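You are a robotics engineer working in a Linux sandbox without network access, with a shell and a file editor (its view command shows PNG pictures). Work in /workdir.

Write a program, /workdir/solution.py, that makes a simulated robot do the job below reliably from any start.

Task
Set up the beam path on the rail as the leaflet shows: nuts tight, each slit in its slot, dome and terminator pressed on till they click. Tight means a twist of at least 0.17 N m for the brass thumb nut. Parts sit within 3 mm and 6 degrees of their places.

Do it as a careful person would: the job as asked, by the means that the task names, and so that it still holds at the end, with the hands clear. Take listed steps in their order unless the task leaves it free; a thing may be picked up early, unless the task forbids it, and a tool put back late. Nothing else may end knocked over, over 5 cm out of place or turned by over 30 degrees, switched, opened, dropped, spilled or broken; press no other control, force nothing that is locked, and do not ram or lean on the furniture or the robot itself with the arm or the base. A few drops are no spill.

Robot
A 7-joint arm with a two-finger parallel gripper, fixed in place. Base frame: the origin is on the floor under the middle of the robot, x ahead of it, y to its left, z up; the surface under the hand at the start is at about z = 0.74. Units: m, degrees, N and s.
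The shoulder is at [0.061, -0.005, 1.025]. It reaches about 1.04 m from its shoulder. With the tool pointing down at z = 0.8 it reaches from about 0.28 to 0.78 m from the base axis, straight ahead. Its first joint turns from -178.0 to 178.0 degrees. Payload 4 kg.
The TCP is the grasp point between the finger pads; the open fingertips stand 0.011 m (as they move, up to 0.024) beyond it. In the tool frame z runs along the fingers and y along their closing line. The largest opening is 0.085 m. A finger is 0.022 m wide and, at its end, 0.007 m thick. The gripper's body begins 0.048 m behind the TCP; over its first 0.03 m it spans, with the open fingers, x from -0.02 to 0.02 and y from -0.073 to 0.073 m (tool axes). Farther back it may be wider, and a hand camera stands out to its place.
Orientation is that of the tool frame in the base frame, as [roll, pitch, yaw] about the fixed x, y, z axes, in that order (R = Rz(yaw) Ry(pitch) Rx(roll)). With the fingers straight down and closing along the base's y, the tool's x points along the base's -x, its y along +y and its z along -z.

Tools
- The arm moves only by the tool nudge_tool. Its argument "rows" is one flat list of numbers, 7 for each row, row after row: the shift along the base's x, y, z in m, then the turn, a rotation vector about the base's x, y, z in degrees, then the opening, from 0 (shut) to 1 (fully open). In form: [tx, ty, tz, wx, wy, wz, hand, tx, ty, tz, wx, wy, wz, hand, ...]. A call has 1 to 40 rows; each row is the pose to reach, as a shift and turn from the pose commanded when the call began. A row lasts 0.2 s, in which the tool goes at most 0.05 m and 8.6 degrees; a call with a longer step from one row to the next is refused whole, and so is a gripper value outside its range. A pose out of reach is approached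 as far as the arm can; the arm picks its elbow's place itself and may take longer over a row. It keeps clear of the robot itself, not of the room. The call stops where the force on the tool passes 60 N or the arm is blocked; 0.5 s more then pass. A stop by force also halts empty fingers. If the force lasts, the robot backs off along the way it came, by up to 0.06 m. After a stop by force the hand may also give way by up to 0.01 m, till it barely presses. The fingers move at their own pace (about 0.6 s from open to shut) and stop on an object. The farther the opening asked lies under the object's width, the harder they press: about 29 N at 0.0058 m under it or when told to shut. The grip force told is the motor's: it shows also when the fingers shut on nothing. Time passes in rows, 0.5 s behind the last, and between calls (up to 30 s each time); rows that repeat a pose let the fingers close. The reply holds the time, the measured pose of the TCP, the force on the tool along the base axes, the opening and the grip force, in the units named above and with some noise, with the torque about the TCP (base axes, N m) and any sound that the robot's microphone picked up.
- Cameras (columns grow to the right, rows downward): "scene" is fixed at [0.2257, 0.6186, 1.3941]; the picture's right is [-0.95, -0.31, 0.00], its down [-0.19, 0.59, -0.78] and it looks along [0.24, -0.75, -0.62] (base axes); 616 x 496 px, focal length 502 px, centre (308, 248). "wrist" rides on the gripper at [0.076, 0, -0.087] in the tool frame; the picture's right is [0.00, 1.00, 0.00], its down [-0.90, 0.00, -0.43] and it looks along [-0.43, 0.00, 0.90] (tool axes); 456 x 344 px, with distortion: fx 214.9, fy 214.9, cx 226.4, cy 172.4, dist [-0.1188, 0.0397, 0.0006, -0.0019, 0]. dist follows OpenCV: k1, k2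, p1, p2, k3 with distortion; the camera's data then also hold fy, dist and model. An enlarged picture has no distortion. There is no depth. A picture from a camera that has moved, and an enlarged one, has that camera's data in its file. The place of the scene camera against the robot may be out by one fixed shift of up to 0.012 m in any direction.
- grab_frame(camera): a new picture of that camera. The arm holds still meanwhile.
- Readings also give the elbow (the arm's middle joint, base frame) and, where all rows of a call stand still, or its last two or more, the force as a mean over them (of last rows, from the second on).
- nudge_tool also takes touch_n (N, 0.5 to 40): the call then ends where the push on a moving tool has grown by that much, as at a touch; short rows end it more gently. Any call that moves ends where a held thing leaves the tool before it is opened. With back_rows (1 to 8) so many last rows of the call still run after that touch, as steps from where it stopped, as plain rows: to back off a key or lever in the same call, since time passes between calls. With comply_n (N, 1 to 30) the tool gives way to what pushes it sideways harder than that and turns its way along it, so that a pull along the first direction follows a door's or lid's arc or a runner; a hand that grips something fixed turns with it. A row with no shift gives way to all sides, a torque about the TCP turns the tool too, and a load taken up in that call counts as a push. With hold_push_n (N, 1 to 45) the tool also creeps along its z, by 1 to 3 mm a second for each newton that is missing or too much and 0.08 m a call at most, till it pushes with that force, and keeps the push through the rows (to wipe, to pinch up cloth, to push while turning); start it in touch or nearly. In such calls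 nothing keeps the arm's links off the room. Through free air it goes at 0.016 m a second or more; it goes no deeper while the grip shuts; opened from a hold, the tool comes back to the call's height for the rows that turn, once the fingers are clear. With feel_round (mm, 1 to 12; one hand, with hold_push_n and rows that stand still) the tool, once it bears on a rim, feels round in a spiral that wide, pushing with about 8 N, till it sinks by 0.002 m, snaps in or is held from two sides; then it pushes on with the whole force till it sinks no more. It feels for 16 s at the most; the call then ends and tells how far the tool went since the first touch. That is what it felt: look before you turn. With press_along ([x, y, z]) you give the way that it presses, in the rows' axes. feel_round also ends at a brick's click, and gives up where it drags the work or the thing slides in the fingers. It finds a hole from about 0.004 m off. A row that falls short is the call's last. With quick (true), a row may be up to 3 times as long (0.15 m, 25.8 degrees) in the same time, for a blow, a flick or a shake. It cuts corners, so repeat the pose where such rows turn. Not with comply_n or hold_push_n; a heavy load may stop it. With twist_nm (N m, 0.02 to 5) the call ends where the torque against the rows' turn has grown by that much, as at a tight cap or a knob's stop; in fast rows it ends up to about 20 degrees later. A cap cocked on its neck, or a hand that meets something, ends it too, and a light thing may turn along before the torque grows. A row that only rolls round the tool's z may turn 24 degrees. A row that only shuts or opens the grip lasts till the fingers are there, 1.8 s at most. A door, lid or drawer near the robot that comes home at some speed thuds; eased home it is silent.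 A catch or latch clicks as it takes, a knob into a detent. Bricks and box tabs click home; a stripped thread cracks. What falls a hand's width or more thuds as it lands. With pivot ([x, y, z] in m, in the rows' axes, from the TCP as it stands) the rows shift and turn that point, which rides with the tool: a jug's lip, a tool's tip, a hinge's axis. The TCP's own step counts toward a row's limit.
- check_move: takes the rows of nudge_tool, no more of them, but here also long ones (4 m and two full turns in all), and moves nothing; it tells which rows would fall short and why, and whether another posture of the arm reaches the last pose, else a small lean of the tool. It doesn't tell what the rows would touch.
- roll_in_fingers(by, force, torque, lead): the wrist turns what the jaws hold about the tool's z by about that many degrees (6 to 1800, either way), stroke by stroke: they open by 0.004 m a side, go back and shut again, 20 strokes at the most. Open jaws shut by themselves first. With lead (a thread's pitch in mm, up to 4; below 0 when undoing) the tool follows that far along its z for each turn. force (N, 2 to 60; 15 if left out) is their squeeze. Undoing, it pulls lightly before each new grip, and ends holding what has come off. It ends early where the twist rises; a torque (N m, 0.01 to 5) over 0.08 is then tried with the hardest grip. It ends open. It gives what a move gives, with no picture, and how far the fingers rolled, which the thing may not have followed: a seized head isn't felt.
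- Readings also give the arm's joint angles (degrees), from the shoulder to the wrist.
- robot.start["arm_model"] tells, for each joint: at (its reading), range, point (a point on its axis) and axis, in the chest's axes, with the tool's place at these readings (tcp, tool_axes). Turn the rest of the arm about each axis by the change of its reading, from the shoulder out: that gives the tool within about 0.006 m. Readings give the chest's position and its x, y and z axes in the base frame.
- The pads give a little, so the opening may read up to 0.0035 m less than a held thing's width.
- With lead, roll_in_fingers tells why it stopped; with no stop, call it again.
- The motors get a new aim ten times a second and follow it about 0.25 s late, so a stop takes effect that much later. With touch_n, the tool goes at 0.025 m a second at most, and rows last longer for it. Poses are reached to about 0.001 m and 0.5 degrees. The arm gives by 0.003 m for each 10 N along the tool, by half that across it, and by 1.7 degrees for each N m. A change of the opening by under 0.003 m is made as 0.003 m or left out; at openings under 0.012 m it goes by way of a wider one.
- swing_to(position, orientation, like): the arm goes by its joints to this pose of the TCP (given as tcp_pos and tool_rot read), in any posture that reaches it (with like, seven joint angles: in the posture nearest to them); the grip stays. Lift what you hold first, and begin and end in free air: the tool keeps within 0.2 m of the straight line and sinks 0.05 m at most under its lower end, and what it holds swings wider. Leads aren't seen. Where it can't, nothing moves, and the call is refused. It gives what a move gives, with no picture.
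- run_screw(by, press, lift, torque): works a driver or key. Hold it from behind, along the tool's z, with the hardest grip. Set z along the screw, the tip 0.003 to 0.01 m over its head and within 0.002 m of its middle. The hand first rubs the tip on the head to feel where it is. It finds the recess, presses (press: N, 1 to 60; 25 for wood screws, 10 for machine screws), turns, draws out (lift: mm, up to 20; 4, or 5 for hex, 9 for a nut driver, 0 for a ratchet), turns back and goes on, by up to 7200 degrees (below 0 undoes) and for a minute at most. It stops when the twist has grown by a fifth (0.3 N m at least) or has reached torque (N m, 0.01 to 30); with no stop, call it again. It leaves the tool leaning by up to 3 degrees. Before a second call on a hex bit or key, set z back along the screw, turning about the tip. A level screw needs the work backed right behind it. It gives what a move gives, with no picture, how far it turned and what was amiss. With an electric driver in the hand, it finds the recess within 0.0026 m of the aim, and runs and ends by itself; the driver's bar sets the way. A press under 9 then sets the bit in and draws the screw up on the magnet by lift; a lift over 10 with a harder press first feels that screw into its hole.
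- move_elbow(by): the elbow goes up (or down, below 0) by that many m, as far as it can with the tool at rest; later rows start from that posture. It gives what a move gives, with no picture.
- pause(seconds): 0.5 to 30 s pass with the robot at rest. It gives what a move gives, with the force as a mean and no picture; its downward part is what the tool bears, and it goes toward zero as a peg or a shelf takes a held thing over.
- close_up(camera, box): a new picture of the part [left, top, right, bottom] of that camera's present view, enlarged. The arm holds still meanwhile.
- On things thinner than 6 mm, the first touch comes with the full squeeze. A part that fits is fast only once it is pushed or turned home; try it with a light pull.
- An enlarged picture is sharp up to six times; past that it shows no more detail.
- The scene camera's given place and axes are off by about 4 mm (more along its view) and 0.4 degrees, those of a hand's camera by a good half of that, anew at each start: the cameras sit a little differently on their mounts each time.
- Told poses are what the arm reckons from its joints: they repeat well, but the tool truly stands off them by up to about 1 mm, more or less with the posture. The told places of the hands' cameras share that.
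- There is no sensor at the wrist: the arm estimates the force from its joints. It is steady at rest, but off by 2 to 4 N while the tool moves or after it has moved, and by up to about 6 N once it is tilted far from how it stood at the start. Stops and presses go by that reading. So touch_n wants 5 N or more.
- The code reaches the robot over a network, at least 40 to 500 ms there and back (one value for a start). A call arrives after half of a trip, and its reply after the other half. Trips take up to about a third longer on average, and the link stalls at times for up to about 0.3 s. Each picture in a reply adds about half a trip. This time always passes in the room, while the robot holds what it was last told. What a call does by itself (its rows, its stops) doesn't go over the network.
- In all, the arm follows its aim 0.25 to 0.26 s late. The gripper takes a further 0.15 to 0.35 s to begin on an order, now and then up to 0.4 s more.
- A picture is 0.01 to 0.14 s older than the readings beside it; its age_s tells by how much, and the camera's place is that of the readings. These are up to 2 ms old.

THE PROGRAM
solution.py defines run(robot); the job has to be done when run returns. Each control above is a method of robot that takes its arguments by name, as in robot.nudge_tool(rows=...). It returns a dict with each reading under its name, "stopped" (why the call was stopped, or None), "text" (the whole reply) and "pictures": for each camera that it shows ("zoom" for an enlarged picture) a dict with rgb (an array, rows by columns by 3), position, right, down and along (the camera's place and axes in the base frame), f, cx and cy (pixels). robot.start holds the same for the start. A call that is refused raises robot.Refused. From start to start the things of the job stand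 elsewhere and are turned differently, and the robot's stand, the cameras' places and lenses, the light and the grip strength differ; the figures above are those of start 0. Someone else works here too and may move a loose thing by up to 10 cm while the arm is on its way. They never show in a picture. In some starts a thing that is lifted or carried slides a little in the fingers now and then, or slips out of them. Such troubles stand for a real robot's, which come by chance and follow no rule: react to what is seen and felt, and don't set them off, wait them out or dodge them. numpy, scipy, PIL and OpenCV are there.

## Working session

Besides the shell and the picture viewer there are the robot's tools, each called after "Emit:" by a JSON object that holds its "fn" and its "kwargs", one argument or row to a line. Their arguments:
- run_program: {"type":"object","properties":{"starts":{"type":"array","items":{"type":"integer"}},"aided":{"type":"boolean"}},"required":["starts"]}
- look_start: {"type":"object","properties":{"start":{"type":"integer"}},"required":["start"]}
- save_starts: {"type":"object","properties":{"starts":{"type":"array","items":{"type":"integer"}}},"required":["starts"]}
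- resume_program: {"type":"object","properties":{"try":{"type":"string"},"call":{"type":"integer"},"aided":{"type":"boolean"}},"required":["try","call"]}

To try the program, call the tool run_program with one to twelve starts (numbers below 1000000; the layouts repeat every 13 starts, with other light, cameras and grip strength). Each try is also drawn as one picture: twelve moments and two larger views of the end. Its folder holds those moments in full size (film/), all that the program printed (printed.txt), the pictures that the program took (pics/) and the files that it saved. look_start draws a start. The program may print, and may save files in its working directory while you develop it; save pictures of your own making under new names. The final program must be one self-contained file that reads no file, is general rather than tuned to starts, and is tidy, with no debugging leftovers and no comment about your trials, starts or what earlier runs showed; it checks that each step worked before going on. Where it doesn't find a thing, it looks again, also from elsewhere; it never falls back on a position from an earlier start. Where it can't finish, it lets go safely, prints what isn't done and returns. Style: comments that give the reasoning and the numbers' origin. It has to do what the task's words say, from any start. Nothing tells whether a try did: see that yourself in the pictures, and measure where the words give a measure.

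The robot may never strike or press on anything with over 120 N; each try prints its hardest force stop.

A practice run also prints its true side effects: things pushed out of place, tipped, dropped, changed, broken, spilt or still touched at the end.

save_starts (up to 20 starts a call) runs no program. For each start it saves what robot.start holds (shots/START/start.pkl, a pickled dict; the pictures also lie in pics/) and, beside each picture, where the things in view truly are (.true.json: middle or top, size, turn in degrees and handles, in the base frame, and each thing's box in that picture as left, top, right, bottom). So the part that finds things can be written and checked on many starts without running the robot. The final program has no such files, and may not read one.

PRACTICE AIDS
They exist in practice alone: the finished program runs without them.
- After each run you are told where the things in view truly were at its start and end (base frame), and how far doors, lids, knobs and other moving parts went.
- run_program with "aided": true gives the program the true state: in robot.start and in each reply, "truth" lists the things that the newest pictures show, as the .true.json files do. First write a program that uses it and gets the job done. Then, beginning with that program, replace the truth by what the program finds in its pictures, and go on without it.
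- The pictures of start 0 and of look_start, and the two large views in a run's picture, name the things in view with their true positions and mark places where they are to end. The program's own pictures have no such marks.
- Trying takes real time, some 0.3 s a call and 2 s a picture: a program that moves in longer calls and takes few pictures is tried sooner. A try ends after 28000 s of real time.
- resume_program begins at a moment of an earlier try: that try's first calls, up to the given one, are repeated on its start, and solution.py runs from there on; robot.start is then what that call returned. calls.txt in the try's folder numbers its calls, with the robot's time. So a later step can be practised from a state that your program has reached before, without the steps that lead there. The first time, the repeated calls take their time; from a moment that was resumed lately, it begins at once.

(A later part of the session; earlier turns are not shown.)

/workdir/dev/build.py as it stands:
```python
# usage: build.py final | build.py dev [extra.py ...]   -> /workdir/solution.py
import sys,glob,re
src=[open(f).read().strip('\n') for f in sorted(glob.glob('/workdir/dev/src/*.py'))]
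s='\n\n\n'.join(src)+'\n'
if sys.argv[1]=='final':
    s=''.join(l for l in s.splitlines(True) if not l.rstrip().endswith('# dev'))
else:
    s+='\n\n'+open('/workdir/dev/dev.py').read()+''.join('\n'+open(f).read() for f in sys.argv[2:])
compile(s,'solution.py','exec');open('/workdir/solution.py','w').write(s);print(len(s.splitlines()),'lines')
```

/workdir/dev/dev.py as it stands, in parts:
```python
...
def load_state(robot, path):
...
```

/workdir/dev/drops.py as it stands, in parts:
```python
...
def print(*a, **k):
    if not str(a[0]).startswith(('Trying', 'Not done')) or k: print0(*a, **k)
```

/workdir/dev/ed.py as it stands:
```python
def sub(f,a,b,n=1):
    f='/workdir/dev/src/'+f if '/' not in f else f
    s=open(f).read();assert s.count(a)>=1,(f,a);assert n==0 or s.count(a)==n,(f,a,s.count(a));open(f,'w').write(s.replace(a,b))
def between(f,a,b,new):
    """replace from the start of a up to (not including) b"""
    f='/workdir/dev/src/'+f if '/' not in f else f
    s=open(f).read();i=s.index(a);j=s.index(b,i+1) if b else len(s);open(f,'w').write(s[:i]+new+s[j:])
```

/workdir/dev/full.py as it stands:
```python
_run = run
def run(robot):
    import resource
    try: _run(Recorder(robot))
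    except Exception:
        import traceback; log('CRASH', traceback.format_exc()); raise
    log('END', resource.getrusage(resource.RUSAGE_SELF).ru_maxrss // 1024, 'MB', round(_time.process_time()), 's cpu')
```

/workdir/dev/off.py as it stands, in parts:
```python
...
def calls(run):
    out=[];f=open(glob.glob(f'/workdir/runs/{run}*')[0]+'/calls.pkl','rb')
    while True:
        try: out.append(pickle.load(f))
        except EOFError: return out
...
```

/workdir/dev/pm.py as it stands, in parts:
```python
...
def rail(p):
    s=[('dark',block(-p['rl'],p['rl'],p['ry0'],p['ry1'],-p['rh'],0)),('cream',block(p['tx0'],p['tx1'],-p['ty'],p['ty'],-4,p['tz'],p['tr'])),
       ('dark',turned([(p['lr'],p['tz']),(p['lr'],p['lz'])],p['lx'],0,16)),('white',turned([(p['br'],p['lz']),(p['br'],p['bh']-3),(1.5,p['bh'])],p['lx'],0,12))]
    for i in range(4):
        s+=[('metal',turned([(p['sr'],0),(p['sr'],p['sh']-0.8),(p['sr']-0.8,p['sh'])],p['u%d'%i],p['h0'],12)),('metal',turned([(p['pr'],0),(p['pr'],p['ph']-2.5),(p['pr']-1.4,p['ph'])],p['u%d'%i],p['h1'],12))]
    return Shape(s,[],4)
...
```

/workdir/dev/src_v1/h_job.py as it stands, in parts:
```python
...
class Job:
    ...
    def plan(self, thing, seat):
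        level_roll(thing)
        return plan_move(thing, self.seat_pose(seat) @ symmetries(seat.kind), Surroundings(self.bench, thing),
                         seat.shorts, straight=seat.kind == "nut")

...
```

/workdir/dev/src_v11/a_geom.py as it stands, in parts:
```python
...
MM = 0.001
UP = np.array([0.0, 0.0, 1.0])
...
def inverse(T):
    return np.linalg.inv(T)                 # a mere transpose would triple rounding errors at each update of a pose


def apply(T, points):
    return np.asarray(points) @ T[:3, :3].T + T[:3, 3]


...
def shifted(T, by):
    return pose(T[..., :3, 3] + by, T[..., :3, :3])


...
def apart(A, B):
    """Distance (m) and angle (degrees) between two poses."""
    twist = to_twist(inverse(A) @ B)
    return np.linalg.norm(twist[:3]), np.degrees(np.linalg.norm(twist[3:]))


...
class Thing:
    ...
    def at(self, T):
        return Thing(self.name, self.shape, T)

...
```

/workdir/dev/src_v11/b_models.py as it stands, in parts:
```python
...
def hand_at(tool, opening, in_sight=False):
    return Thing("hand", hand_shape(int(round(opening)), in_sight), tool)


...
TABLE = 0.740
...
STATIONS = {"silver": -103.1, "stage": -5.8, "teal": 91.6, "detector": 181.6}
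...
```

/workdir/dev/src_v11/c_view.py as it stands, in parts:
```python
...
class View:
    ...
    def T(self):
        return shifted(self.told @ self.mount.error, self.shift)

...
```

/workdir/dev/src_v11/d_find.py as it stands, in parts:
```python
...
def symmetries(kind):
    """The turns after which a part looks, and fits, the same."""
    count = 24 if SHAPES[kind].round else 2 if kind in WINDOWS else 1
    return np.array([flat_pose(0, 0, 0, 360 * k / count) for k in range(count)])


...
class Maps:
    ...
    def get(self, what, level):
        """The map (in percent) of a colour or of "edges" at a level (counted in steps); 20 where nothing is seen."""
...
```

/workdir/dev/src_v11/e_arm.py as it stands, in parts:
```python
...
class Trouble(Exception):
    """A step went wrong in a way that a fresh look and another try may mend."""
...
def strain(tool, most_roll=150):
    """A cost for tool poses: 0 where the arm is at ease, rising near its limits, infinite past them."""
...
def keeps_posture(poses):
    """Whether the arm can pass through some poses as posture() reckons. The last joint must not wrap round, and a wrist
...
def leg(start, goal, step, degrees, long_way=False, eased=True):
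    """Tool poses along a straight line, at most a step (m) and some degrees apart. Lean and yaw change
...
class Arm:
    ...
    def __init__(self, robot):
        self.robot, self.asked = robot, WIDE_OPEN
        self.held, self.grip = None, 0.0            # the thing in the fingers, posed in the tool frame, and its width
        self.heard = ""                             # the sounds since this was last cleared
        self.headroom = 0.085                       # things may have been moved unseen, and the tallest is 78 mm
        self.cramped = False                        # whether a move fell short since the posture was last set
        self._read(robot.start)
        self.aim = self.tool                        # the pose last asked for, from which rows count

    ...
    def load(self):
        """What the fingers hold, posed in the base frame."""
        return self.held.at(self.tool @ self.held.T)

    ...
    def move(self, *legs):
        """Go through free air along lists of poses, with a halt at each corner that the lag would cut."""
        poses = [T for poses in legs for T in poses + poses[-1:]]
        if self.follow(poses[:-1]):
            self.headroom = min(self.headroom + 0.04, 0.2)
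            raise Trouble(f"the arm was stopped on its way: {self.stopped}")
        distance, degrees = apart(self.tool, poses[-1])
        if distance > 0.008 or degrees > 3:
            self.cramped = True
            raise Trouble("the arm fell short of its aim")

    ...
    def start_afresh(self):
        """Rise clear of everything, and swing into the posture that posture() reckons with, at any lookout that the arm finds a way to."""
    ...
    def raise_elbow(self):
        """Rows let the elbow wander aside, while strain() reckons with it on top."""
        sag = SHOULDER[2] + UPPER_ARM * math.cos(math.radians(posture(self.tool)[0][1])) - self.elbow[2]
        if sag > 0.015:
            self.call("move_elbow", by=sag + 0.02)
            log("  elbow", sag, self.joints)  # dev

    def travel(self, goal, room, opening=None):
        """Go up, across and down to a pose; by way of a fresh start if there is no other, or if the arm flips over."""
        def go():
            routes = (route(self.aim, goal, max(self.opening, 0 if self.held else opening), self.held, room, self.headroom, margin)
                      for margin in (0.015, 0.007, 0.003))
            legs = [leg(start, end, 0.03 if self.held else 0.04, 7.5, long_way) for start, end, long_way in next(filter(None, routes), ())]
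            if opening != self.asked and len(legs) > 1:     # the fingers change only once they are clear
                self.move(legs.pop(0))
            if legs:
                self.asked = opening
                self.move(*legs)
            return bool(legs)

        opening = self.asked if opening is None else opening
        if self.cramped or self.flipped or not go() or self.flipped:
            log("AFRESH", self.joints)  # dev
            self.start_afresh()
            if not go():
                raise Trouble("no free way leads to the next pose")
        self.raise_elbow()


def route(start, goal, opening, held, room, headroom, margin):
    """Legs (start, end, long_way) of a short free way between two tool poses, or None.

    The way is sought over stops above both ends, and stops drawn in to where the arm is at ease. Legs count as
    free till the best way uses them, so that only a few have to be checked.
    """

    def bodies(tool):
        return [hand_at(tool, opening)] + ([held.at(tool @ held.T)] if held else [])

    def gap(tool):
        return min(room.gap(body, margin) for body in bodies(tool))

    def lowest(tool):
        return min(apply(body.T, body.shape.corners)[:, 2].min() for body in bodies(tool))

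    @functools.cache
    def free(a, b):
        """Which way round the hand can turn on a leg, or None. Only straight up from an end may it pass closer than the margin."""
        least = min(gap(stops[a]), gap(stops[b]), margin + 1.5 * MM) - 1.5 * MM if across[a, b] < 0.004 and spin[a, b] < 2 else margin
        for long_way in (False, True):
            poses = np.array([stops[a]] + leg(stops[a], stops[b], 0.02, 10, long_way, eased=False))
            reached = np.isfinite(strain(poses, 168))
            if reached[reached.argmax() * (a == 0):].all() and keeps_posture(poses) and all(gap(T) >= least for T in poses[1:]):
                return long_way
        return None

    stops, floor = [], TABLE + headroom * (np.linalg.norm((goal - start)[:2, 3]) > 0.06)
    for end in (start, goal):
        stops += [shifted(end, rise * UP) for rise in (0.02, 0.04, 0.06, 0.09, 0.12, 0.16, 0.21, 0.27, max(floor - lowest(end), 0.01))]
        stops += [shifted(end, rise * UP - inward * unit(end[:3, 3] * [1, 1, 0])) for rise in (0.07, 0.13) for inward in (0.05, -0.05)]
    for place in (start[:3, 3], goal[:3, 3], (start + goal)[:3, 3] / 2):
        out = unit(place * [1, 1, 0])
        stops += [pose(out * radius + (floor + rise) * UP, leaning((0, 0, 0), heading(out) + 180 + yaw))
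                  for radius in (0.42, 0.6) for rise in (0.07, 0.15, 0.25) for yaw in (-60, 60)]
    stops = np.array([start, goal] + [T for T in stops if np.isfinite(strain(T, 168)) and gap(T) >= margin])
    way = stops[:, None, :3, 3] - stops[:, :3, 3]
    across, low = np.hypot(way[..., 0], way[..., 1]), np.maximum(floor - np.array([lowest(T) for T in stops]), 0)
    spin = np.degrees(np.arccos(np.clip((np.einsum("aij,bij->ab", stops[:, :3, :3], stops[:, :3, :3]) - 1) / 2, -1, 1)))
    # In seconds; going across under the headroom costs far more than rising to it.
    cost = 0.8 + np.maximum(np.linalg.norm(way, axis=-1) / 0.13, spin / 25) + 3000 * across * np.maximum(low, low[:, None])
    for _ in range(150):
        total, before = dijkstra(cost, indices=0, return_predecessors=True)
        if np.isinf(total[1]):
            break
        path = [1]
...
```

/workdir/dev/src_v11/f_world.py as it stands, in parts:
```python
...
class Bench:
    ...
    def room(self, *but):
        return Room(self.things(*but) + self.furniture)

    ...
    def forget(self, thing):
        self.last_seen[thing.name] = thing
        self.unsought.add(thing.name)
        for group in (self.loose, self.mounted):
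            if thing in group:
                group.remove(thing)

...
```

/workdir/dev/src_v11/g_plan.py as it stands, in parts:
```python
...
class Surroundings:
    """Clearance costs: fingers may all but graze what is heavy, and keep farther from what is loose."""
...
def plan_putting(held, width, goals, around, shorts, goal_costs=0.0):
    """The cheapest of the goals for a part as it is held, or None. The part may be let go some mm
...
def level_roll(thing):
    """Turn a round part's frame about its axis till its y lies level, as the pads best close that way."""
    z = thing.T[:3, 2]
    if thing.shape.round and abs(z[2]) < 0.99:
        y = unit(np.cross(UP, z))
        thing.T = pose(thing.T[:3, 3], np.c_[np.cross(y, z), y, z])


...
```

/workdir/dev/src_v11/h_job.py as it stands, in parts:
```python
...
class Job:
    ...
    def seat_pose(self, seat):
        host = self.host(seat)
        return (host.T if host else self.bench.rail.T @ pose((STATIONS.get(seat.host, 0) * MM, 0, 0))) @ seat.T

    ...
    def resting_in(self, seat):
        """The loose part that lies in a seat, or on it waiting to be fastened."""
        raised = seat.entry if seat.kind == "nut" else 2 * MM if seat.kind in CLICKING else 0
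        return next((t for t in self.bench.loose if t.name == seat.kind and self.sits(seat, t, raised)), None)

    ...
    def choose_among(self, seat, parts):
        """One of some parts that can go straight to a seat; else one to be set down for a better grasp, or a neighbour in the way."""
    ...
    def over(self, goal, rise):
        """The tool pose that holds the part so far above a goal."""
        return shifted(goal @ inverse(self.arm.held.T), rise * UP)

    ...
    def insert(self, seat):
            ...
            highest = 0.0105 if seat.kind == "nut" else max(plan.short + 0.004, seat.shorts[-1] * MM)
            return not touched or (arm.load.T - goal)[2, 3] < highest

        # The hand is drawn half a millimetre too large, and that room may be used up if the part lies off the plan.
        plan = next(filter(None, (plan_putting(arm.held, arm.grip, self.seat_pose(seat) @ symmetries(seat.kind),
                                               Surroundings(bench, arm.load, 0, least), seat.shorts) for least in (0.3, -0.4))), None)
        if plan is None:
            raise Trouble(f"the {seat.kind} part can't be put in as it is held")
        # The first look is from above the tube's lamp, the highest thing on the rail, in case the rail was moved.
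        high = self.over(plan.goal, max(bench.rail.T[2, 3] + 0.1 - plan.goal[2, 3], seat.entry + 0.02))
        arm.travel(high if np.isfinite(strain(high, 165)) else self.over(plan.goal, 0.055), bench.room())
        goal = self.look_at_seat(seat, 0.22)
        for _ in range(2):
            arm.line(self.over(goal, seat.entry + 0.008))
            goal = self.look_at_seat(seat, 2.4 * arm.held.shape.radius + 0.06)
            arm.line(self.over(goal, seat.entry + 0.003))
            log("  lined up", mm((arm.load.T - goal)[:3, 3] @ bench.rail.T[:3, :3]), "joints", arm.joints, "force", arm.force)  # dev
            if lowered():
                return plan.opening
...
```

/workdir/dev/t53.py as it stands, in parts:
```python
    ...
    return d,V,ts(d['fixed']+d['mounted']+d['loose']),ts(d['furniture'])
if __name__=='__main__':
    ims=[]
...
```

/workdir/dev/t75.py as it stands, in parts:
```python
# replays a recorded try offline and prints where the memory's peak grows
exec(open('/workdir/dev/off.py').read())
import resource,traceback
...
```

```bash
cd /workdir && cat > /tmp/ed1.py <<'EOF'
exec(open('/workdir/dev/ed.py').read())
between('e_arm.py','    def travel(self, goal, room, opening=None):','    @functools.cache\n    def free(a, b):','''    def travel(self, goal, room, opening=None):
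        """Go up, across and down to a pose; by way of a fresh start if there is no other, or if the arm flips over."""
        def go():
            cargo = Cargo(max(self.opening, 0 if self.held else opening), self.held, room)
            legs = self.held and self.held.name not in STATIONS and not self.bumped and low_route(self.aim, goal, cargo)
            log("  low", bool(legs), mm(max(cargo.lowest(T) for T in legs[1]) - TABLE) if legs else "") if self.held else None  # dev
            if not legs:
                routes = (route(self.aim, goal, cargo, self.headroom, margin) for margin in (0.015, 0.007, 0.003))
                legs = [leg(start, end, 0.03 if self.held else 0.04, 7.5, long_way)
                        for start, end, long_way in next(filter(None, routes), ())]
            if opening != self.asked and len(legs) > 1:     # the fingers change only once they are clear
                self.move(legs.pop(0))
            if legs:
                self.asked = opening
                self.move(*legs)
            return bool(legs)

        opening = self.asked if opening is None else opening
        if self.cramped or self.flipped or not go() or self.flipped:
            log("AFRESH", self.joints)  # dev
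            self.start_afresh()
            if not go():
                raise Trouble("no free way leads to the next pose")
        self.raise_elbow()


class Cargo:
    """The hand and what it holds, on their way through a room."""

    def __init__(self, opening, held, room):
        self.opening, self.held, self.room = opening, held, room

    def bodies(self, tool):
        return [hand_at(tool, self.opening)] + ([self.held.at(tool @ self.held.T)] if self.held else [])

    def gap(self, tool, most):
        return min(self.room.gap(body, most) for body in self.bodies(tool))

    def lowest(self, tool):
        return min(apply(body.T, body.shape.corners)[:, 2].min() for body in self.bodies(tool))

    def passes(self, poses, margin, upright=False):
        """Whether the arm can go on from a pose through others. Only straight up or down may it pass closer than the margin."""
        least = min(self.gap(poses[0], margin), self.gap(poses[-1], margin)) - 1.5 * MM if upright else margin
        return keeps_posture(poses) and all(self.gap(T, margin) >= least for T in poses[1:])


def low_route(start, goal, cargo, margin=0.015):
    """Legs (lists of tool poses) of a way that rises only as far as the things under it demand, or None.
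    A small part that slips from the fingers then falls too short a way to bounce off the bench."""

    def least_height(tool):
        above = (shifted(tool, (TABLE + height - cargo.lowest(tool)) * UP) for height in np.arange(0.03, 0.15, 0.006))
        return next((T[2, 3] for T in above if np.isfinite(strain(T, 168)) and cargo.gap(T, margin) >= margin), np.inf)

    for long_way in (False, True):
        across = np.array([start] + leg(start, goal, 0.025, 7.5, long_way))
        heights = np.fromiter(itertools.takewhile(np.isfinite, map(least_height, across)), float)
        if len(heights) < len(across):
            continue
        heights[[0, -1]] = np.maximum(heights[[0, -1]], (start[2, 3], goal[2, 3]))
        # One hump, reached a row early and left a row late for the arm's lag, with slopes of 12 mm a row at most.
        heights, rows = ndimage.maximum_filter1d(heights, 3), np.arange(len(across))
        heights = np.minimum(np.maximum.accumulate(heights), np.maximum.accumulate(heights[::-1])[::-1])
        across[:, 2, 3] = (heights - 0.012 * np.abs(rows[:, None] - rows)).max(1)
        up, down = leg(start, across[0], 0.02, 7.5), leg(across[-1], goal, 0.02, 7.5)
        if (np.isfinite(strain(across, 168)).all() and cargo.passes(across, margin)
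                and cargo.passes(np.array([start] + up), margin, True) and cargo.passes(np.array([across[-1]] + down), margin, True)):
            return [up, list(across[1:]), down]
    return None


def route(start, goal, cargo, headroom, margin):
    """Legs (start, end, long_way) of a short free way between two tool poses, or None.

    The way is sought over stops above both ends, and stops drawn in to where the arm is at ease. Legs count as
    free till the best way uses them, so that only a few have to be checked.
    """

''')
between('e_arm.py','    @functools.cache\n    def free(a, b):','    stops, floor = [],','''    @functools.cache
    def free(a, b):
        """Which way round the hand can turn on a leg, or None."""
        for long_way in (False, True):
            poses = np.array([stops[a]] + leg(stops[a], stops[b], 0.02, 10, long_way, eased=False))
            reached, upright = np.isfinite(strain(poses, 168)), across[a, b] < 0.004 and spin[a, b] < 2
            if reached[reached.argmax() * (a == 0):].all() and cargo.passes(poses, margin, upright):
                return long_way
        return None

''')
sub('e_arm.py','max(floor - lowest(end), 0.01))]','max(floor - cargo.lowest(end), 0.01))]')
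sub('e_arm.py','and gap(T) >= margin])','and cargo.gap(T, margin) >= margin])')
sub('e_arm.py','np.array([lowest(T) for T in stops])','np.array([cargo.lowest(T) for T in stops])')
sub('e_arm.py','''        self.cramped = False                        # whether''','''        self.bumped = False                         # whether the arm has met something unknown on its way
        self.cramped = False                        # whether''')
sub('e_arm.py','''            self.headroom = min(self.headroom + 0.04, 0.2)
''','''            self.bumped, self.headroom = True, min(self.headroom + 0.04, 0.2)
''')
sub('h_job.py','''        # The first look is from above the tube's lamp, the highest thing on the rail, in case the rail was moved.
        high = self.over(plan.goal, max(bench.rail.T[2, 3] + 0.1 - plan.goal[2, 3], seat.entry + 0.02))
''','''        # The bare rail may have been moved, so with a carrier the first look is from above its highest thing, the tube's lamp.
        high = self.over(plan.goal, 0.1 if seat.kind in STATIONS else seat.entry + 0.02)
''')
EOF
python3 /tmp/ed1.py && sed -n 222,335p dev/src/e_arm.py && awk 'length>140 && !/# dev$/{print FILENAME": "FNR": "length}' dev/src/*.py
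```

```text
        """Go up, across and down to a pose; by way of a fresh start if there is no other, or if the arm flips over."""
        def go():
            cargo = Cargo(max(self.opening, 0 if self.held else opening), self.held, room)
            legs = self.held and self.held.name not in STATIONS and not self.bumped and low_route(self.aim, goal, cargo)
            log("  low", bool(legs), mm(max(cargo.lowest(T) for T in legs[1]) - TABLE) if legs else "") if self.held else None  # dev
            if not legs:
                routes = (route(self.aim, goal, cargo, self.headroom, margin) for margin in (0.015, 0.007, 0.003))
                legs = [leg(start, end, 0.03 if self.held else 0.04, 7.5, long_way)
                        for start, end, long_way in next(filter(None, routes), ())]
            if opening != self.asked and len(legs) > 1:     # the fingers change only once they are clear
                self.move(legs.pop(0))
            if legs:
                self.asked = opening
                self.move(*legs)
            return bool(legs)

        opening = self.asked if opening is None else opening
        if self.cramped or self.flipped or not go() or self.flipped:
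            log("AFRESH", self.joints)  # dev
            self.start_afresh()
            if not go():
                raise Trouble("no free way leads to the next pose")
        self.raise_elbow()


class Cargo:
    """The hand and what it holds, on their way through a room."""

    def __init__(self, opening, held, room):
        self.opening, self.held, self.room = opening, held, room

    def bodies(self, tool):
        return [hand_at(tool, self.opening)] + ([self.held.at(tool @ self.held.T)] if self.held else [])

    def gap(self, tool, most):
        return min(self.room.gap(body, most) for body in self.bodies(tool))

    def lowest(self, tool):
        return min(apply(body.T, body.shape.corners)[:, 2].min() for body in self.bodies(tool))

    def passes(self, poses, margin, upright=False):
        """Whether the arm can go on from a pose through others. Only straight up or down may it pass closer than the margin."""
        least = min(self.gap(poses[0], margin), self.gap(poses[-1], margin)) - 1.5 * MM if upright else margin
        return keeps_posture(poses) and all(self.gap(T, margin) >= least for T in poses[1:])


def low_route(start, goal, cargo, margin=0.015):
    """Legs (lists of tool poses) of a way that rises only as far as the things under it demand, or None.
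    A small part that slips from the fingers then falls too short a way to bounce off the bench."""

    def least_height(tool):
        above = (shifted(tool, (TABLE + height - cargo.lowest(tool)) * UP) for height in np.arange(0.03, 0.15, 0.006))
        return next((T[2, 3] for T in above if np.isfinite(strain(T, 168)) and cargo.gap(T, margin) >= margin), np.inf)

    for long_way in (False, True):
        across = np.array([start] + leg(start, goal, 0.025, 7.5, long_way))
        heights = np.fromiter(itertools.takewhile(np.isfinite, map(least_height, across)), float)
        if len(heights) < len(across):
            continue
        heights[[0, -1]] = np.maximum(heights[[0, -1]], (start[2, 3], goal[2, 3]))
        # One hump, reached a row early and left a row late for the arm's lag, with slopes of 12 mm a row at most.
        heights, rows = ndimage.maximum_filter1d(heights, 3), np.arange(len(across))
        heights = np.minimum(np.maximum.accumulate(heights), np.maximum.accumulate(heights[::-1])[::-1])
        across[:, 2, 3] = (heights - 0.012 * np.abs(rows[:, None] - rows)).max(1)
        up, down = leg(start, across[0], 0.02, 7.5), leg(across[-1], goal, 0.02, 7.5)
        if (np.isfinite(strain(across, 168)).all() and cargo.passes(across, margin)
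                and cargo.passes(np.array([start] + up), margin, True) and cargo.passes(np.array([across[-1]] + down), margin, True)):
            return [up, list(across[1:]), down]
    return None


def route(start, goal, cargo, headroom, margin):
    """Legs (start, end, long_way) of a short free way between two tool poses, or None.

    The way is sought over stops above both ends, and stops drawn in to where the arm is at ease. Legs count as
    free till the best way uses them, so that only a few have to be checked.
    """

    @functools.cache
    def free(a, b):
        """Which way round the hand can turn on a leg, or None."""
        for long_way in (False, True):
            poses = np.array([stops[a]] + leg(stops[a], stops[b], 0.02, 10, long_way, eased=False))
            reached, upright = np.isfinite(strain(poses, 168)), across[a, b] < 0.004 and spin[a, b] < 2
            if reached[reached.argmax() * (a == 0):].all() and cargo.passes(poses, margin, upright):
                return long_way
        return None

    stops, floor = [], TABLE + headroom * (np.linalg.norm((goal - start)[:2, 3]) > 0.06)
    for end in (start, goal):
        stops += [shifted(end, rise * UP) for rise in (0.02, 0.04, 0.06, 0.09, 0.12, 0.16, 0.21, 0.27, max(floor - cargo.lowest(end), 0.01))]
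        stops += [shifted(end, rise * UP - inward * unit(end[:3, 3] * [1, 1, 0])) for rise in (0.07, 0.13) for inward in (0.05, -0.05)]
    for place in (start[:3, 3], goal[:3, 3], (start + goal)[:3, 3] / 2):
        out = unit(place * [1, 1, 0])
        stops += [pose(out * radius + (floor + rise) * UP, leaning((0, 0, 0), heading(out) + 180 + yaw))
                  for radius in (0.42, 0.6) for rise in (0.07, 0.15, 0.25) for yaw in (-60, 60)]
    stops = np.array([start, goal] + [T for T in stops if np.isfinite(strain(T, 168)) and cargo.gap(T, margin) >= margin])
    way = stops[:, None, :3, 3] - stops[:, :3, 3]
    across, low = np.hypot(way[..., 0], way[..., 1]), np.maximum(floor - np.array([cargo.lowest(T) for T in stops]), 0)
    spin = np.degrees(np.arccos(np.clip((np.einsum("aij,bij->ab", stops[:, :3, :3], stops[:, :3, :3]) - 1) / 2, -1, 1)))
    # In seconds; going across under the headroom costs far more than rising to it.
    cost = 0.8 + np.maximum(np.linalg.norm(way, axis=-1) / 0.13, spin / 25) + 3000 * across * np.maximum(low, low[:, None])
    for _ in range(150):
        total, before = dijkstra(cost, indices=0, return_predecessors=True)
        if np.isinf(total[1]):
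            break
        path = [1]
        while path[0]:
            path.insert(0, before[path[0]])
        blocked = next((pair for pair in zip(path, path[1:]) if free(*pair) is None), None)
        if blocked is None:
            return [(stops[a], stops[b], free(a, b)) for a, b in zip(path, path[1:])]
        cost[blocked] = np.inf
    return None
dev/src/e_arm.py: 312: 141
```

```bash
cd /workdir && python3 - <<'EOF'
exec(open('/workdir/dev/ed.py').read())
sub('e_arm.py','''        stops += [shifted(end, rise * UP) for rise in (0.02, 0.04, 0.06, 0.09, 0.12, 0.16, 0.21, 0.27, max(floor - cargo.lowest(end), 0.01))]
''','''        to_floor = max(floor - cargo.lowest(end), 0.01)
        stops += [shifted(end, rise * UP) for rise in (0.02, 0.04, 0.06, 0.09, 0.12, 0.16, 0.21, 0.27, to_floor)]
''')
EOF
cat > dev/t60.py <<'EOF'
exec(open('/workdir/dev/off.py').read())
import multiprocessing as mp
def first(run):
    class Rb: start=pickle.load(open(run+'/calls.pkl','rb'))[2]
    return Rb
def one(path):
    run=os.path.dirname(path)
    try: job=load_state(first(run),path)
    except Exception as e: return path,'load '+repr(e)
    b=job.bench;seat=next((s for s in job.seats if s.part is None),None)
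    if seat is None or seat.kind in STATIONS: return None
    for t in b.loose: level_roll(t)
    own=[t for t in b.loose if t.name==seat.kind]
    if not own or job.resting_in(seat): return None
    ch=job.choose_among(seat,own)
    if not ch or not ch[2]: return None
    thing,plan,_=ch
    tool=thing.T@plan.grasp;b.forget(thing);held=thing.at(plan.skew@inverse(tool)@thing.T)
    start=shifted(tool,0.022*UP);job.arm.held=held;job.arm.tool=start
    put=plan_putting(held,plan.width,job.seat_pose(seat)@symmetries(seat.kind),Surroundings(b,job.arm.load,0,0.3),seat.shorts)
    if not put: return path,'no put'
    goal=job.over(put.goal,seat.entry+0.02)
    if not np.isfinite(strain(goal,165)): goal=job.over(put.goal,0.055)
    cargo=Cargo(plan.width,held,b.room());t0=time.process_time();legs=low_route(start,goal,cargo);dt=time.process_time()-t0
    if not legs:
        r=route(start,goal,cargo,0.085,0.015)
        return path,seat.kind,'FAIL',round(dt,1),'route legs',r and len(r)
    P=[start]+[T for l in legs for T in l]
    step=max(apart(a,c)[0] for a,c in zip(P,P[1:]));deg=max(apart(a,c)[1] for a,c in zip(P,P[1:]))
    return path,seat.kind,'ok',round(dt,1),'step %.0f %.1f'%(step*1e3,deg),[int((cargo.lowest(T)-TABLE)*1e3) for T in legs[1]][::2]
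if __name__=='__main__':
    paths=sorted(p for r in sys.argv[1:] for p in glob.glob(f'/workdir/runs/{r}*/state*.pkl'))
    with mp.Pool(int(os.environ.get('N',4))) as pool:
        for r in pool.imap(one,paths):
            if r: print(r[0][14:],*r[1:],flush=True)
EOF
nproc; ls runs/033*/state* runs/031*/state* | wc -l; export OMP_NUM_THREADS=1 OPENBLAS_NUM_THREADS=1; time timeout 550 python3 dev/t60.py 033_start50 033_start51
```

```text
2
182
033_start50/state156.pkl nut ok 0.1 step 24 5.9 [30, 36, 36, 36, 36, 36, 36, 36, 41, 47, 48, 48, 54, 55]
033_start50/state165.pkl nut ok 0.2 step 25 4.4 [36, 36, 36, 42, 42, 42, 42, 42, 42, 42, 48, 48, 71, 83, 84, 84]
033_start50/state194.pkl nut ok 0.2 step 25 4.4 [36, 36, 36, 42, 42, 42, 42, 42, 42, 42, 48, 48, 71, 83, 84, 84]
033_start50/state233.pkl nut ok 0.2 step 26 7.3 [36, 36, 36, 36, 48, 65, 66, 55, 55, 55, 55, 55, 55, 55, 55]
033_start50/state273.pkl nut ok 0.1 step 26 4.0 [30, 30, 30, 30, 41, 59, 77]
033_start50/state343.pkl nut ok 0.1 step 26 5.5 [30, 30, 36, 53, 56]
033_start50/state380.pkl orange ok 0.4 step 25 6.6 [35, 59, 83, 95, 96, 96, 87, 87, 87, 87, 87, 87, 87, 87]
033_start50/state399.pkl red ok 0.4 step 27 0.2 [65, 66, 66, 77, 83, 107, 108, 108, 87, 87, 87, 87, 87, 87, 87]
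033_start50/state417.pkl yellow ok 0.4 step 27 2.8 [48, 48, 48, 48, 72, 78, 84, 108, 107, 95, 86, 86, 86, 86, 87, 87, 87]
033_start50/state435.pkl blue ok 0.3 step 27 0.3 [42, 59, 83, 107, 108, 96, 87, 87, 87, 87, 87]
033_start50/state453.pkl green ok 0.3 step 27 7.0 [41, 42, 42, 42, 60, 72, 83, 107, 108, 96, 87, 87, 87]
033_start50/state471.pkl white ok 0.2 step 27 5.1 [60, 59, 60, 83, 107, 107, 102, 87, 87]
033_start50/state490.pkl purple ok 0.2 step 24 0.7 [53, 77, 101, 107, 108, 87, 87]
033_start50/state508.pkl orange ok 0.3 step 22 7.2 [42, 42, 47, 71, 95, 107, 108, 108, 101, 102]
033_start50/state526.pkl powder ok 0.3 step 26 7.3 [30, 41, 65, 89, 101, 102, 102, 78]
033_start50/state545.pkl dome ok 0.7 step 27 3.3 [42, 42, 42, 42, 59, 60, 60, 71, 83, 89, 101, 102, 102, 119, 126, 126, 126]
033_start50/state565.pkl screen ok 0.3 step 26 0.4 [42, 59, 83, 107, 131, 132, 120, 102, 102, 84, 66]
033_start50/state584.pkl terminator ok 0.3 step 14 5.6 [30, 30, 31, 42, 41, 40, 40, 63, 89, 95, 106, 109, 105, 99]
033_start51/state137.pkl nut ok 0.2 step 19 7.3 [36, 36, 36, 36, 36, 36, 36, 36, 36, 41, 48, 48, 48, 48, 54, 54, 56]
033_start51/state178.pkl nut ok 0.1 step 24 0.9 [36, 47, 48, 48, 48, 48, 48, 48, 48, 48, 53, 54, 56]
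033_start51/state213.pkl nut ok 0.1 step 24 1.1 [30, 30, 35, 36, 36, 36, 41, 53, 54, 55]
033_start51/state248.pkl nut ok 0.1 step 25 4.3 [30, 30, 36, 42, 48, 46, 46, 47, 54, 56]
033_start51/state288.pkl orange ok 0.4 step 27 0.3 [42, 59, 83, 107, 108, 108, 90, 87, 87, 87, 87, 87, 87, 87]
033_start51/state321.pkl red ok 0.4 step 13 7.2 [30, 30, 30, 31, 31, 31, 31, 31, 36, 56, 65, 72, 90, 90, 90, 101, 102, 102, 102]
033_start51/state342.pkl yellow ok 0.3 step 27 4.3 [30, 42, 42, 42, 42, 42, 42, 60, 60, 84, 84, 84, 83, 84, 84, 84, 87]
033_start51/state360.pkl blue ok 0.4 step 26 1.6 [30, 30, 36, 48, 72, 96, 107, 108, 90, 87, 87, 87, 87, 87, 87]
033_start51/state380.pkl green ok 0.3 step 27 3.0 [42, 48, 72, 72, 71, 78, 102, 108, 107, 87, 87, 87, 87]
033_start51/state418.pkl green ok 0.2 step 17 6.0 [31, 32, 33, 33, 44, 62, 72, 72, 83, 85, 86]
033_start51/state439.pkl white ok 0.2 step 26 6.7 [42, 42, 65, 89, 107, 107, 101, 87, 87]
033_start51/state471.pkl purple ok 0.5 step 16 6.7 [30, 30, 30, 31, 31, 43, 52, 59, 67, 73, 78, 96, 107, 108, 108, 102, 102, 90]
033_start51/state505.pkl orange ok 0.3 step 21 7.0 [31, 33, 47, 63, 81, 102, 107, 109, 103, 102]
033_start51/state527.pkl powder ok 0.4 step 27 1.5 [42, 42, 42, 59, 83, 101, 102, 102, 101, 77]
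033_start51/state546.pkl dome ok 0.7 step 27 4.1 [42, 42, 42, 42, 42, 47, 59, 60, 60, 71, 89, 101, 102, 102, 119, 126, 126, 126]
033_start51/state569.pkl screen ok 0.2 step 27 0.4 [42, 65, 89, 101, 102, 90, 72, 72, 66, 66]
033_start51/state602.pkl terminator ok 0.5 step 20 6.0 [30, 30, 39, 61, 84, 83, 83, 95, 101, 107, 108, 108]
real	0m42.560s
user	1m19.820s
sys	0m0.312s
```

```bash
cd /workdir && export OMP_NUM_THREADS=1 OPENBLAS_NUM_THREADS=1; time N=2 timeout 570 python3 dev/t60.py 033_start58 033_start60 031_ 026_ 020_ 019_ > /tmp/t60.txt; grep -c " ok " /tmp/t60.txt; grep -v " ok " /tmp/t60.txt; grep " nut ok" /tmp/t60.txt | cut -c1-150 | head -70
```

```text
225
020_start53/state539.pkl terminator FAIL 0.3 route legs 3
020_start55/state428.pkl white FAIL 0.8 route legs 3
020_start55/state548.pkl terminator FAIL 0.4 route legs 2
026_start33/state573.pkl terminator FAIL 0.1 route legs 3
026_start34/state591.pkl terminator FAIL 0.4 route legs 2
026_start69/state171.pkl nut FAIL 0.1 route legs 3
026_start69/state576.pkl terminator FAIL 1.0 route legs 3
031_start36/state387.pkl green FAIL 0.8 route legs 2
033_start58/state613.pkl terminator FAIL 0.4 route legs 3
019_start52/state133.pkl nut ok 0.2 step 24 6.3 [30, 35, 36, 36, 36, 36, 36, 36, 36, 36, 47, 48, 48, 54, 54, 55]
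019_start52/state171.pkl nut ok 0.3 step 23 7.3 [48, 48, 54, 71, 77, 78, 78, 66, 59, 59, 59, 59, 59, 59, 60, 60, 60, 59]
019_start52/state199.pkl nut ok 0.2 step 25 1.3 [30, 36, 36, 48, 48, 48, 48, 48, 48, 48, 66, 78]
019_start52/state227.pkl nut ok 0.1 step 24 1.9 [30, 35, 36, 41, 42, 53, 54, 55]
019_start54/state142.pkl nut ok 0.2 step 24 7.2 [60, 65, 66, 66, 66, 66, 66, 66, 66, 66, 66, 66, 84, 83]
019_start54/state170.pkl nut ok 0.2 step 25 7.1 [36, 36, 36, 48, 48, 48, 48, 48, 48, 48, 48, 48, 54, 55]
019_start54/state203.pkl nut ok 0.1 step 24 6.5 [30, 30, 36, 36, 42, 42, 42, 42, 47, 48, 54, 55]
019_start54/state236.pkl nut ok 0.1 step 24 3.2 [30, 30, 36, 48, 48, 48, 71, 96, 95]
019_start59/state143.pkl nut ok 0.2 step 24 7.3 [36, 36, 36, 42, 42, 42, 42, 42, 42, 42, 42, 47, 48, 53, 71, 83]
019_start59/state183.pkl nut ok 0.2 step 26 6.7 [65, 66, 66, 66, 71, 60, 55, 55, 55, 55, 55, 55, 55, 55]
019_start59/state214.pkl nut ok 0.2 step 25 2.1 [65, 71, 72, 72, 72, 72, 72, 72, 72, 72, 72, 83, 84]
019_start59/state249.pkl nut ok 0.1 step 25 6.0 [30, 30, 41, 65, 89, 95]
020_start53/state137.pkl nut ok 0.2 step 25 1.6 [36, 36, 48, 48, 48, 48, 48, 48, 48, 48, 48, 48, 71, 83, 84]
020_start53/state165.pkl nut ok 0.1 step 27 1.2 [36, 36, 36, 36, 47, 53, 65, 66, 56, 56, 56, 56, 56, 56, 56]
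020_start53/state194.pkl nut ok 0.1 step 25 1.4 [30, 35, 36, 36, 36, 48, 65, 66]
020_start53/state237.pkl nut ok 0.1 step 16 7.1 [30, 30, 30, 30, 35, 42, 53, 54, 59]
020_start55/state136.pkl nut ok 0.2 step 24 5.3 [47, 48, 48, 59, 60, 60, 55, 55, 56, 56, 56, 56, 56, 56, 56]
020_start55/state164.pkl nut ok 0.1 step 24 3.7 [60, 65, 66, 60, 55, 55, 55, 55, 55, 55]
020_start55/state207.pkl nut ok 0.1 step 22 7.1 [30, 30, 30, 35, 53, 54, 56]
020_start55/state248.pkl nut ok 0.1 step 25 2.1 [30, 30, 30, 53, 77, 96]
020_start57/state132.pkl nut ok 0.4 step 21 7.4 [30, 35, 42, 42, 47, 59, 71, 77, 78, 78, 78, 78, 83, 84, 84, 84, 84, 83, 71]
020_start57/state161.pkl nut ok 0.2 step 26 3.4 [36, 36, 48, 53, 54, 65, 66, 66, 71, 83, 84, 72, 66, 59]
020_start57/state192.pkl nut ok 0.3 step 21 7.0 [30, 30, 30, 30, 30, 36, 36, 36, 36, 36, 36, 36, 53, 77, 83, 84, 84, 84, 84, 78, 77]
020_start57/state236.pkl nut ok 0.1 step 15 7.3 [30, 30, 30, 30, 30, 30, 35, 36, 47, 48, 54, 59, 60, 59]
026_start32/state156.pkl nut ok 0.2 step 19 7.4 [36, 36, 36, 42, 42, 42, 42, 42, 42, 42, 42, 42, 47, 48, 48, 59, 83, 84, 84]
026_start32/state165.pkl nut ok 0.1 step 24 6.9 [30, 30, 30, 30, 30, 30, 30, 35, 42, 42, 65, 83, 84]
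026_start32/state210.pkl nut ok 0.2 step 12 7.3 [30, 30, 30, 30, 30, 30, 30, 35, 36, 36, 36, 36, 36, 36, 42, 42, 48, 54, 59, 60, 60]
026_start32/state240.pkl nut ok 0.2 step 25 6.7 [47, 71, 72, 72, 66, 55, 55, 55, 55, 55, 55, 55]
026_start32/state284.pkl nut ok 0.2 step 16 5.4 [30, 30, 30, 30, 30, 30, 30, 42, 42, 47, 54, 77, 89, 90]
026_start33/state152.pkl nut ok 0.2 step 25 1.2 [36, 36, 36, 53, 71, 72, 55, 55, 55, 55, 55, 55, 55, 55, 55, 55, 55]
026_start33/state180.pkl nut ok 0.1 step 24 5.5 [36, 36, 41, 42, 42, 42, 42, 42, 42, 42, 47, 59, 60]
026_start33/state214.pkl nut ok 0.2 step 25 2.3 [66, 71, 72, 72, 72, 72, 72, 72, 72, 72, 72, 83, 84]
026_start33/state241.pkl nut ok 0.1 step 17 6.2 [30, 30, 41, 48, 48, 48, 65, 89, 90]
026_start34/state156.pkl nut ok 0.2 step 24 1.5 [30, 35, 36, 41, 42, 42, 42, 42, 42, 42, 42, 48, 53, 71, 83, 84]
026_start34/state187.pkl nut ok 0.2 step 25 7.3 [53, 71, 72, 66, 55, 55, 55, 55, 55, 55, 55, 55, 55, 55, 55]
026_start34/state215.pkl nut ok 0.1 step 25 2.5 [30, 36, 36, 36, 36, 47, 65, 83]
026_start34/state245.pkl nut ok 0.3 step 17 5.6 [30, 30, 30, 42, 42, 42, 48, 48, 54, 53, 53, 53, 53, 54, 65, 89, 90, 90]
026_start69/state143.pkl nut ok 0.2 step 25 4.7 [36, 36, 36, 36, 36, 36, 36, 36, 41, 48, 48, 65, 83, 84]
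026_start69/state240.pkl nut ok 0.1 step 27 4.1 [30, 30, 30, 47, 54, 55]
026_start69/state280.pkl nut ok 0.1 step 20 6.9 [30, 30, 30, 35, 53, 54, 55]
031_start35/state165.pkl nut ok 0.2 step 25 5.7 [36, 53, 71, 72, 72, 55, 55, 55, 55, 55, 55, 55, 55, 55, 55, 55]
031_start35/state200.pkl nut ok 0.1 step 21 6.7 [59, 60, 59, 59, 59, 59, 59, 59, 59, 59, 59, 60, 60]
031_start35/state250.pkl nut ok 0.1 step 17 5.2 [30, 36, 42, 42, 41, 41, 54, 77, 78]
031_start35/state300.pkl nut ok 0.2 step 16 5.4 [30, 48, 47, 46, 45, 44, 44, 43, 47, 54, 71, 89, 90]
031_start36/state137.pkl nut ok 0.2 step 25 6.1 [36, 36, 48, 48, 48, 48, 48, 48, 48, 48, 48, 48, 48, 54, 54, 55]
031_start36/state174.pkl nut ok 0.1 step 25 2.6 [30, 30, 35, 36, 36, 36, 36, 36, 42, 42, 47, 60, 60]
031_start36/state209.pkl nut ok 0.2 step 25 6.3 [42, 59, 77, 78, 77, 77, 77, 77, 78, 77]
031_start36/state258.pkl nut ok 0.1 step 17 5.2 [30, 30, 30, 30, 30, 42, 53, 77, 89, 90]
031_start38/state137.pkl nut ok 0.3 step 16 7.3 [36, 36, 36, 36, 36, 36, 36, 36, 36, 36, 36, 36, 42, 48, 48, 48, 59, 83, 84, 84]
031_start38/state173.pkl nut ok 0.1 step 24 6.6 [36, 47, 48, 48, 48, 48, 48, 48, 48, 48, 53, 59, 55]
031_start38/state209.pkl nut ok 0.1 step 24 3.5 [30, 30, 35, 36, 36, 36, 36, 53, 77, 77]
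031_start38/state244.pkl nut ok 0.1 step 25 4.2 [30, 30, 42, 42, 48, 46, 46, 47, 54, 55]
033_start58/state135.pkl nut ok 0.1 step 27 0.7 [30, 30, 30, 30, 30, 30, 30, 41, 42, 47, 71, 83, 84]
033_start58/state169.pkl nut ok 0.2 step 15 7.3 [36, 36, 41, 42, 42, 42, 42, 42, 42, 42, 42, 42, 42, 42, 48, 54, 59, 60]
033_start58/state206.pkl nut ok 0.2 step 18 7.4 [36, 59, 71, 72, 72, 72, 72, 72, 72, 72, 72, 72, 72, 72, 83, 84]
033_start58/state256.pkl nut ok 0.2 step 16 5.4 [30, 30, 30, 30, 30, 30, 30, 42, 42, 47, 54, 77, 89, 90]
033_start60/state138.pkl nut ok 0.2 step 24 1.8 [30, 35, 36, 41, 42, 42, 42, 42, 42, 42, 42, 48, 48, 60, 84, 83]
033_start60/state172.pkl nut ok 0.2 step 25 7.4 [53, 71, 72, 66, 55, 55, 55, 55, 55, 55, 55, 55, 55, 55, 55]
033_start60/state208.pkl nut ok 0.1 step 22 7.2 [30, 41, 42, 42, 42, 42, 53, 54, 55]
033_start60/state248.pkl nut ok 0.3 step 17 5.6 [30, 30, 31, 42, 42, 42, 48, 48, 48, 49, 48, 48, 48, 54, 65, 89, 90, 90]
real	2m56.940s
user	5m44.760s
sys	0m1.305s
```

```bash
cd /workdir && python3 dev/build.py dev dev/full.py
```

```text
2801 lines
```

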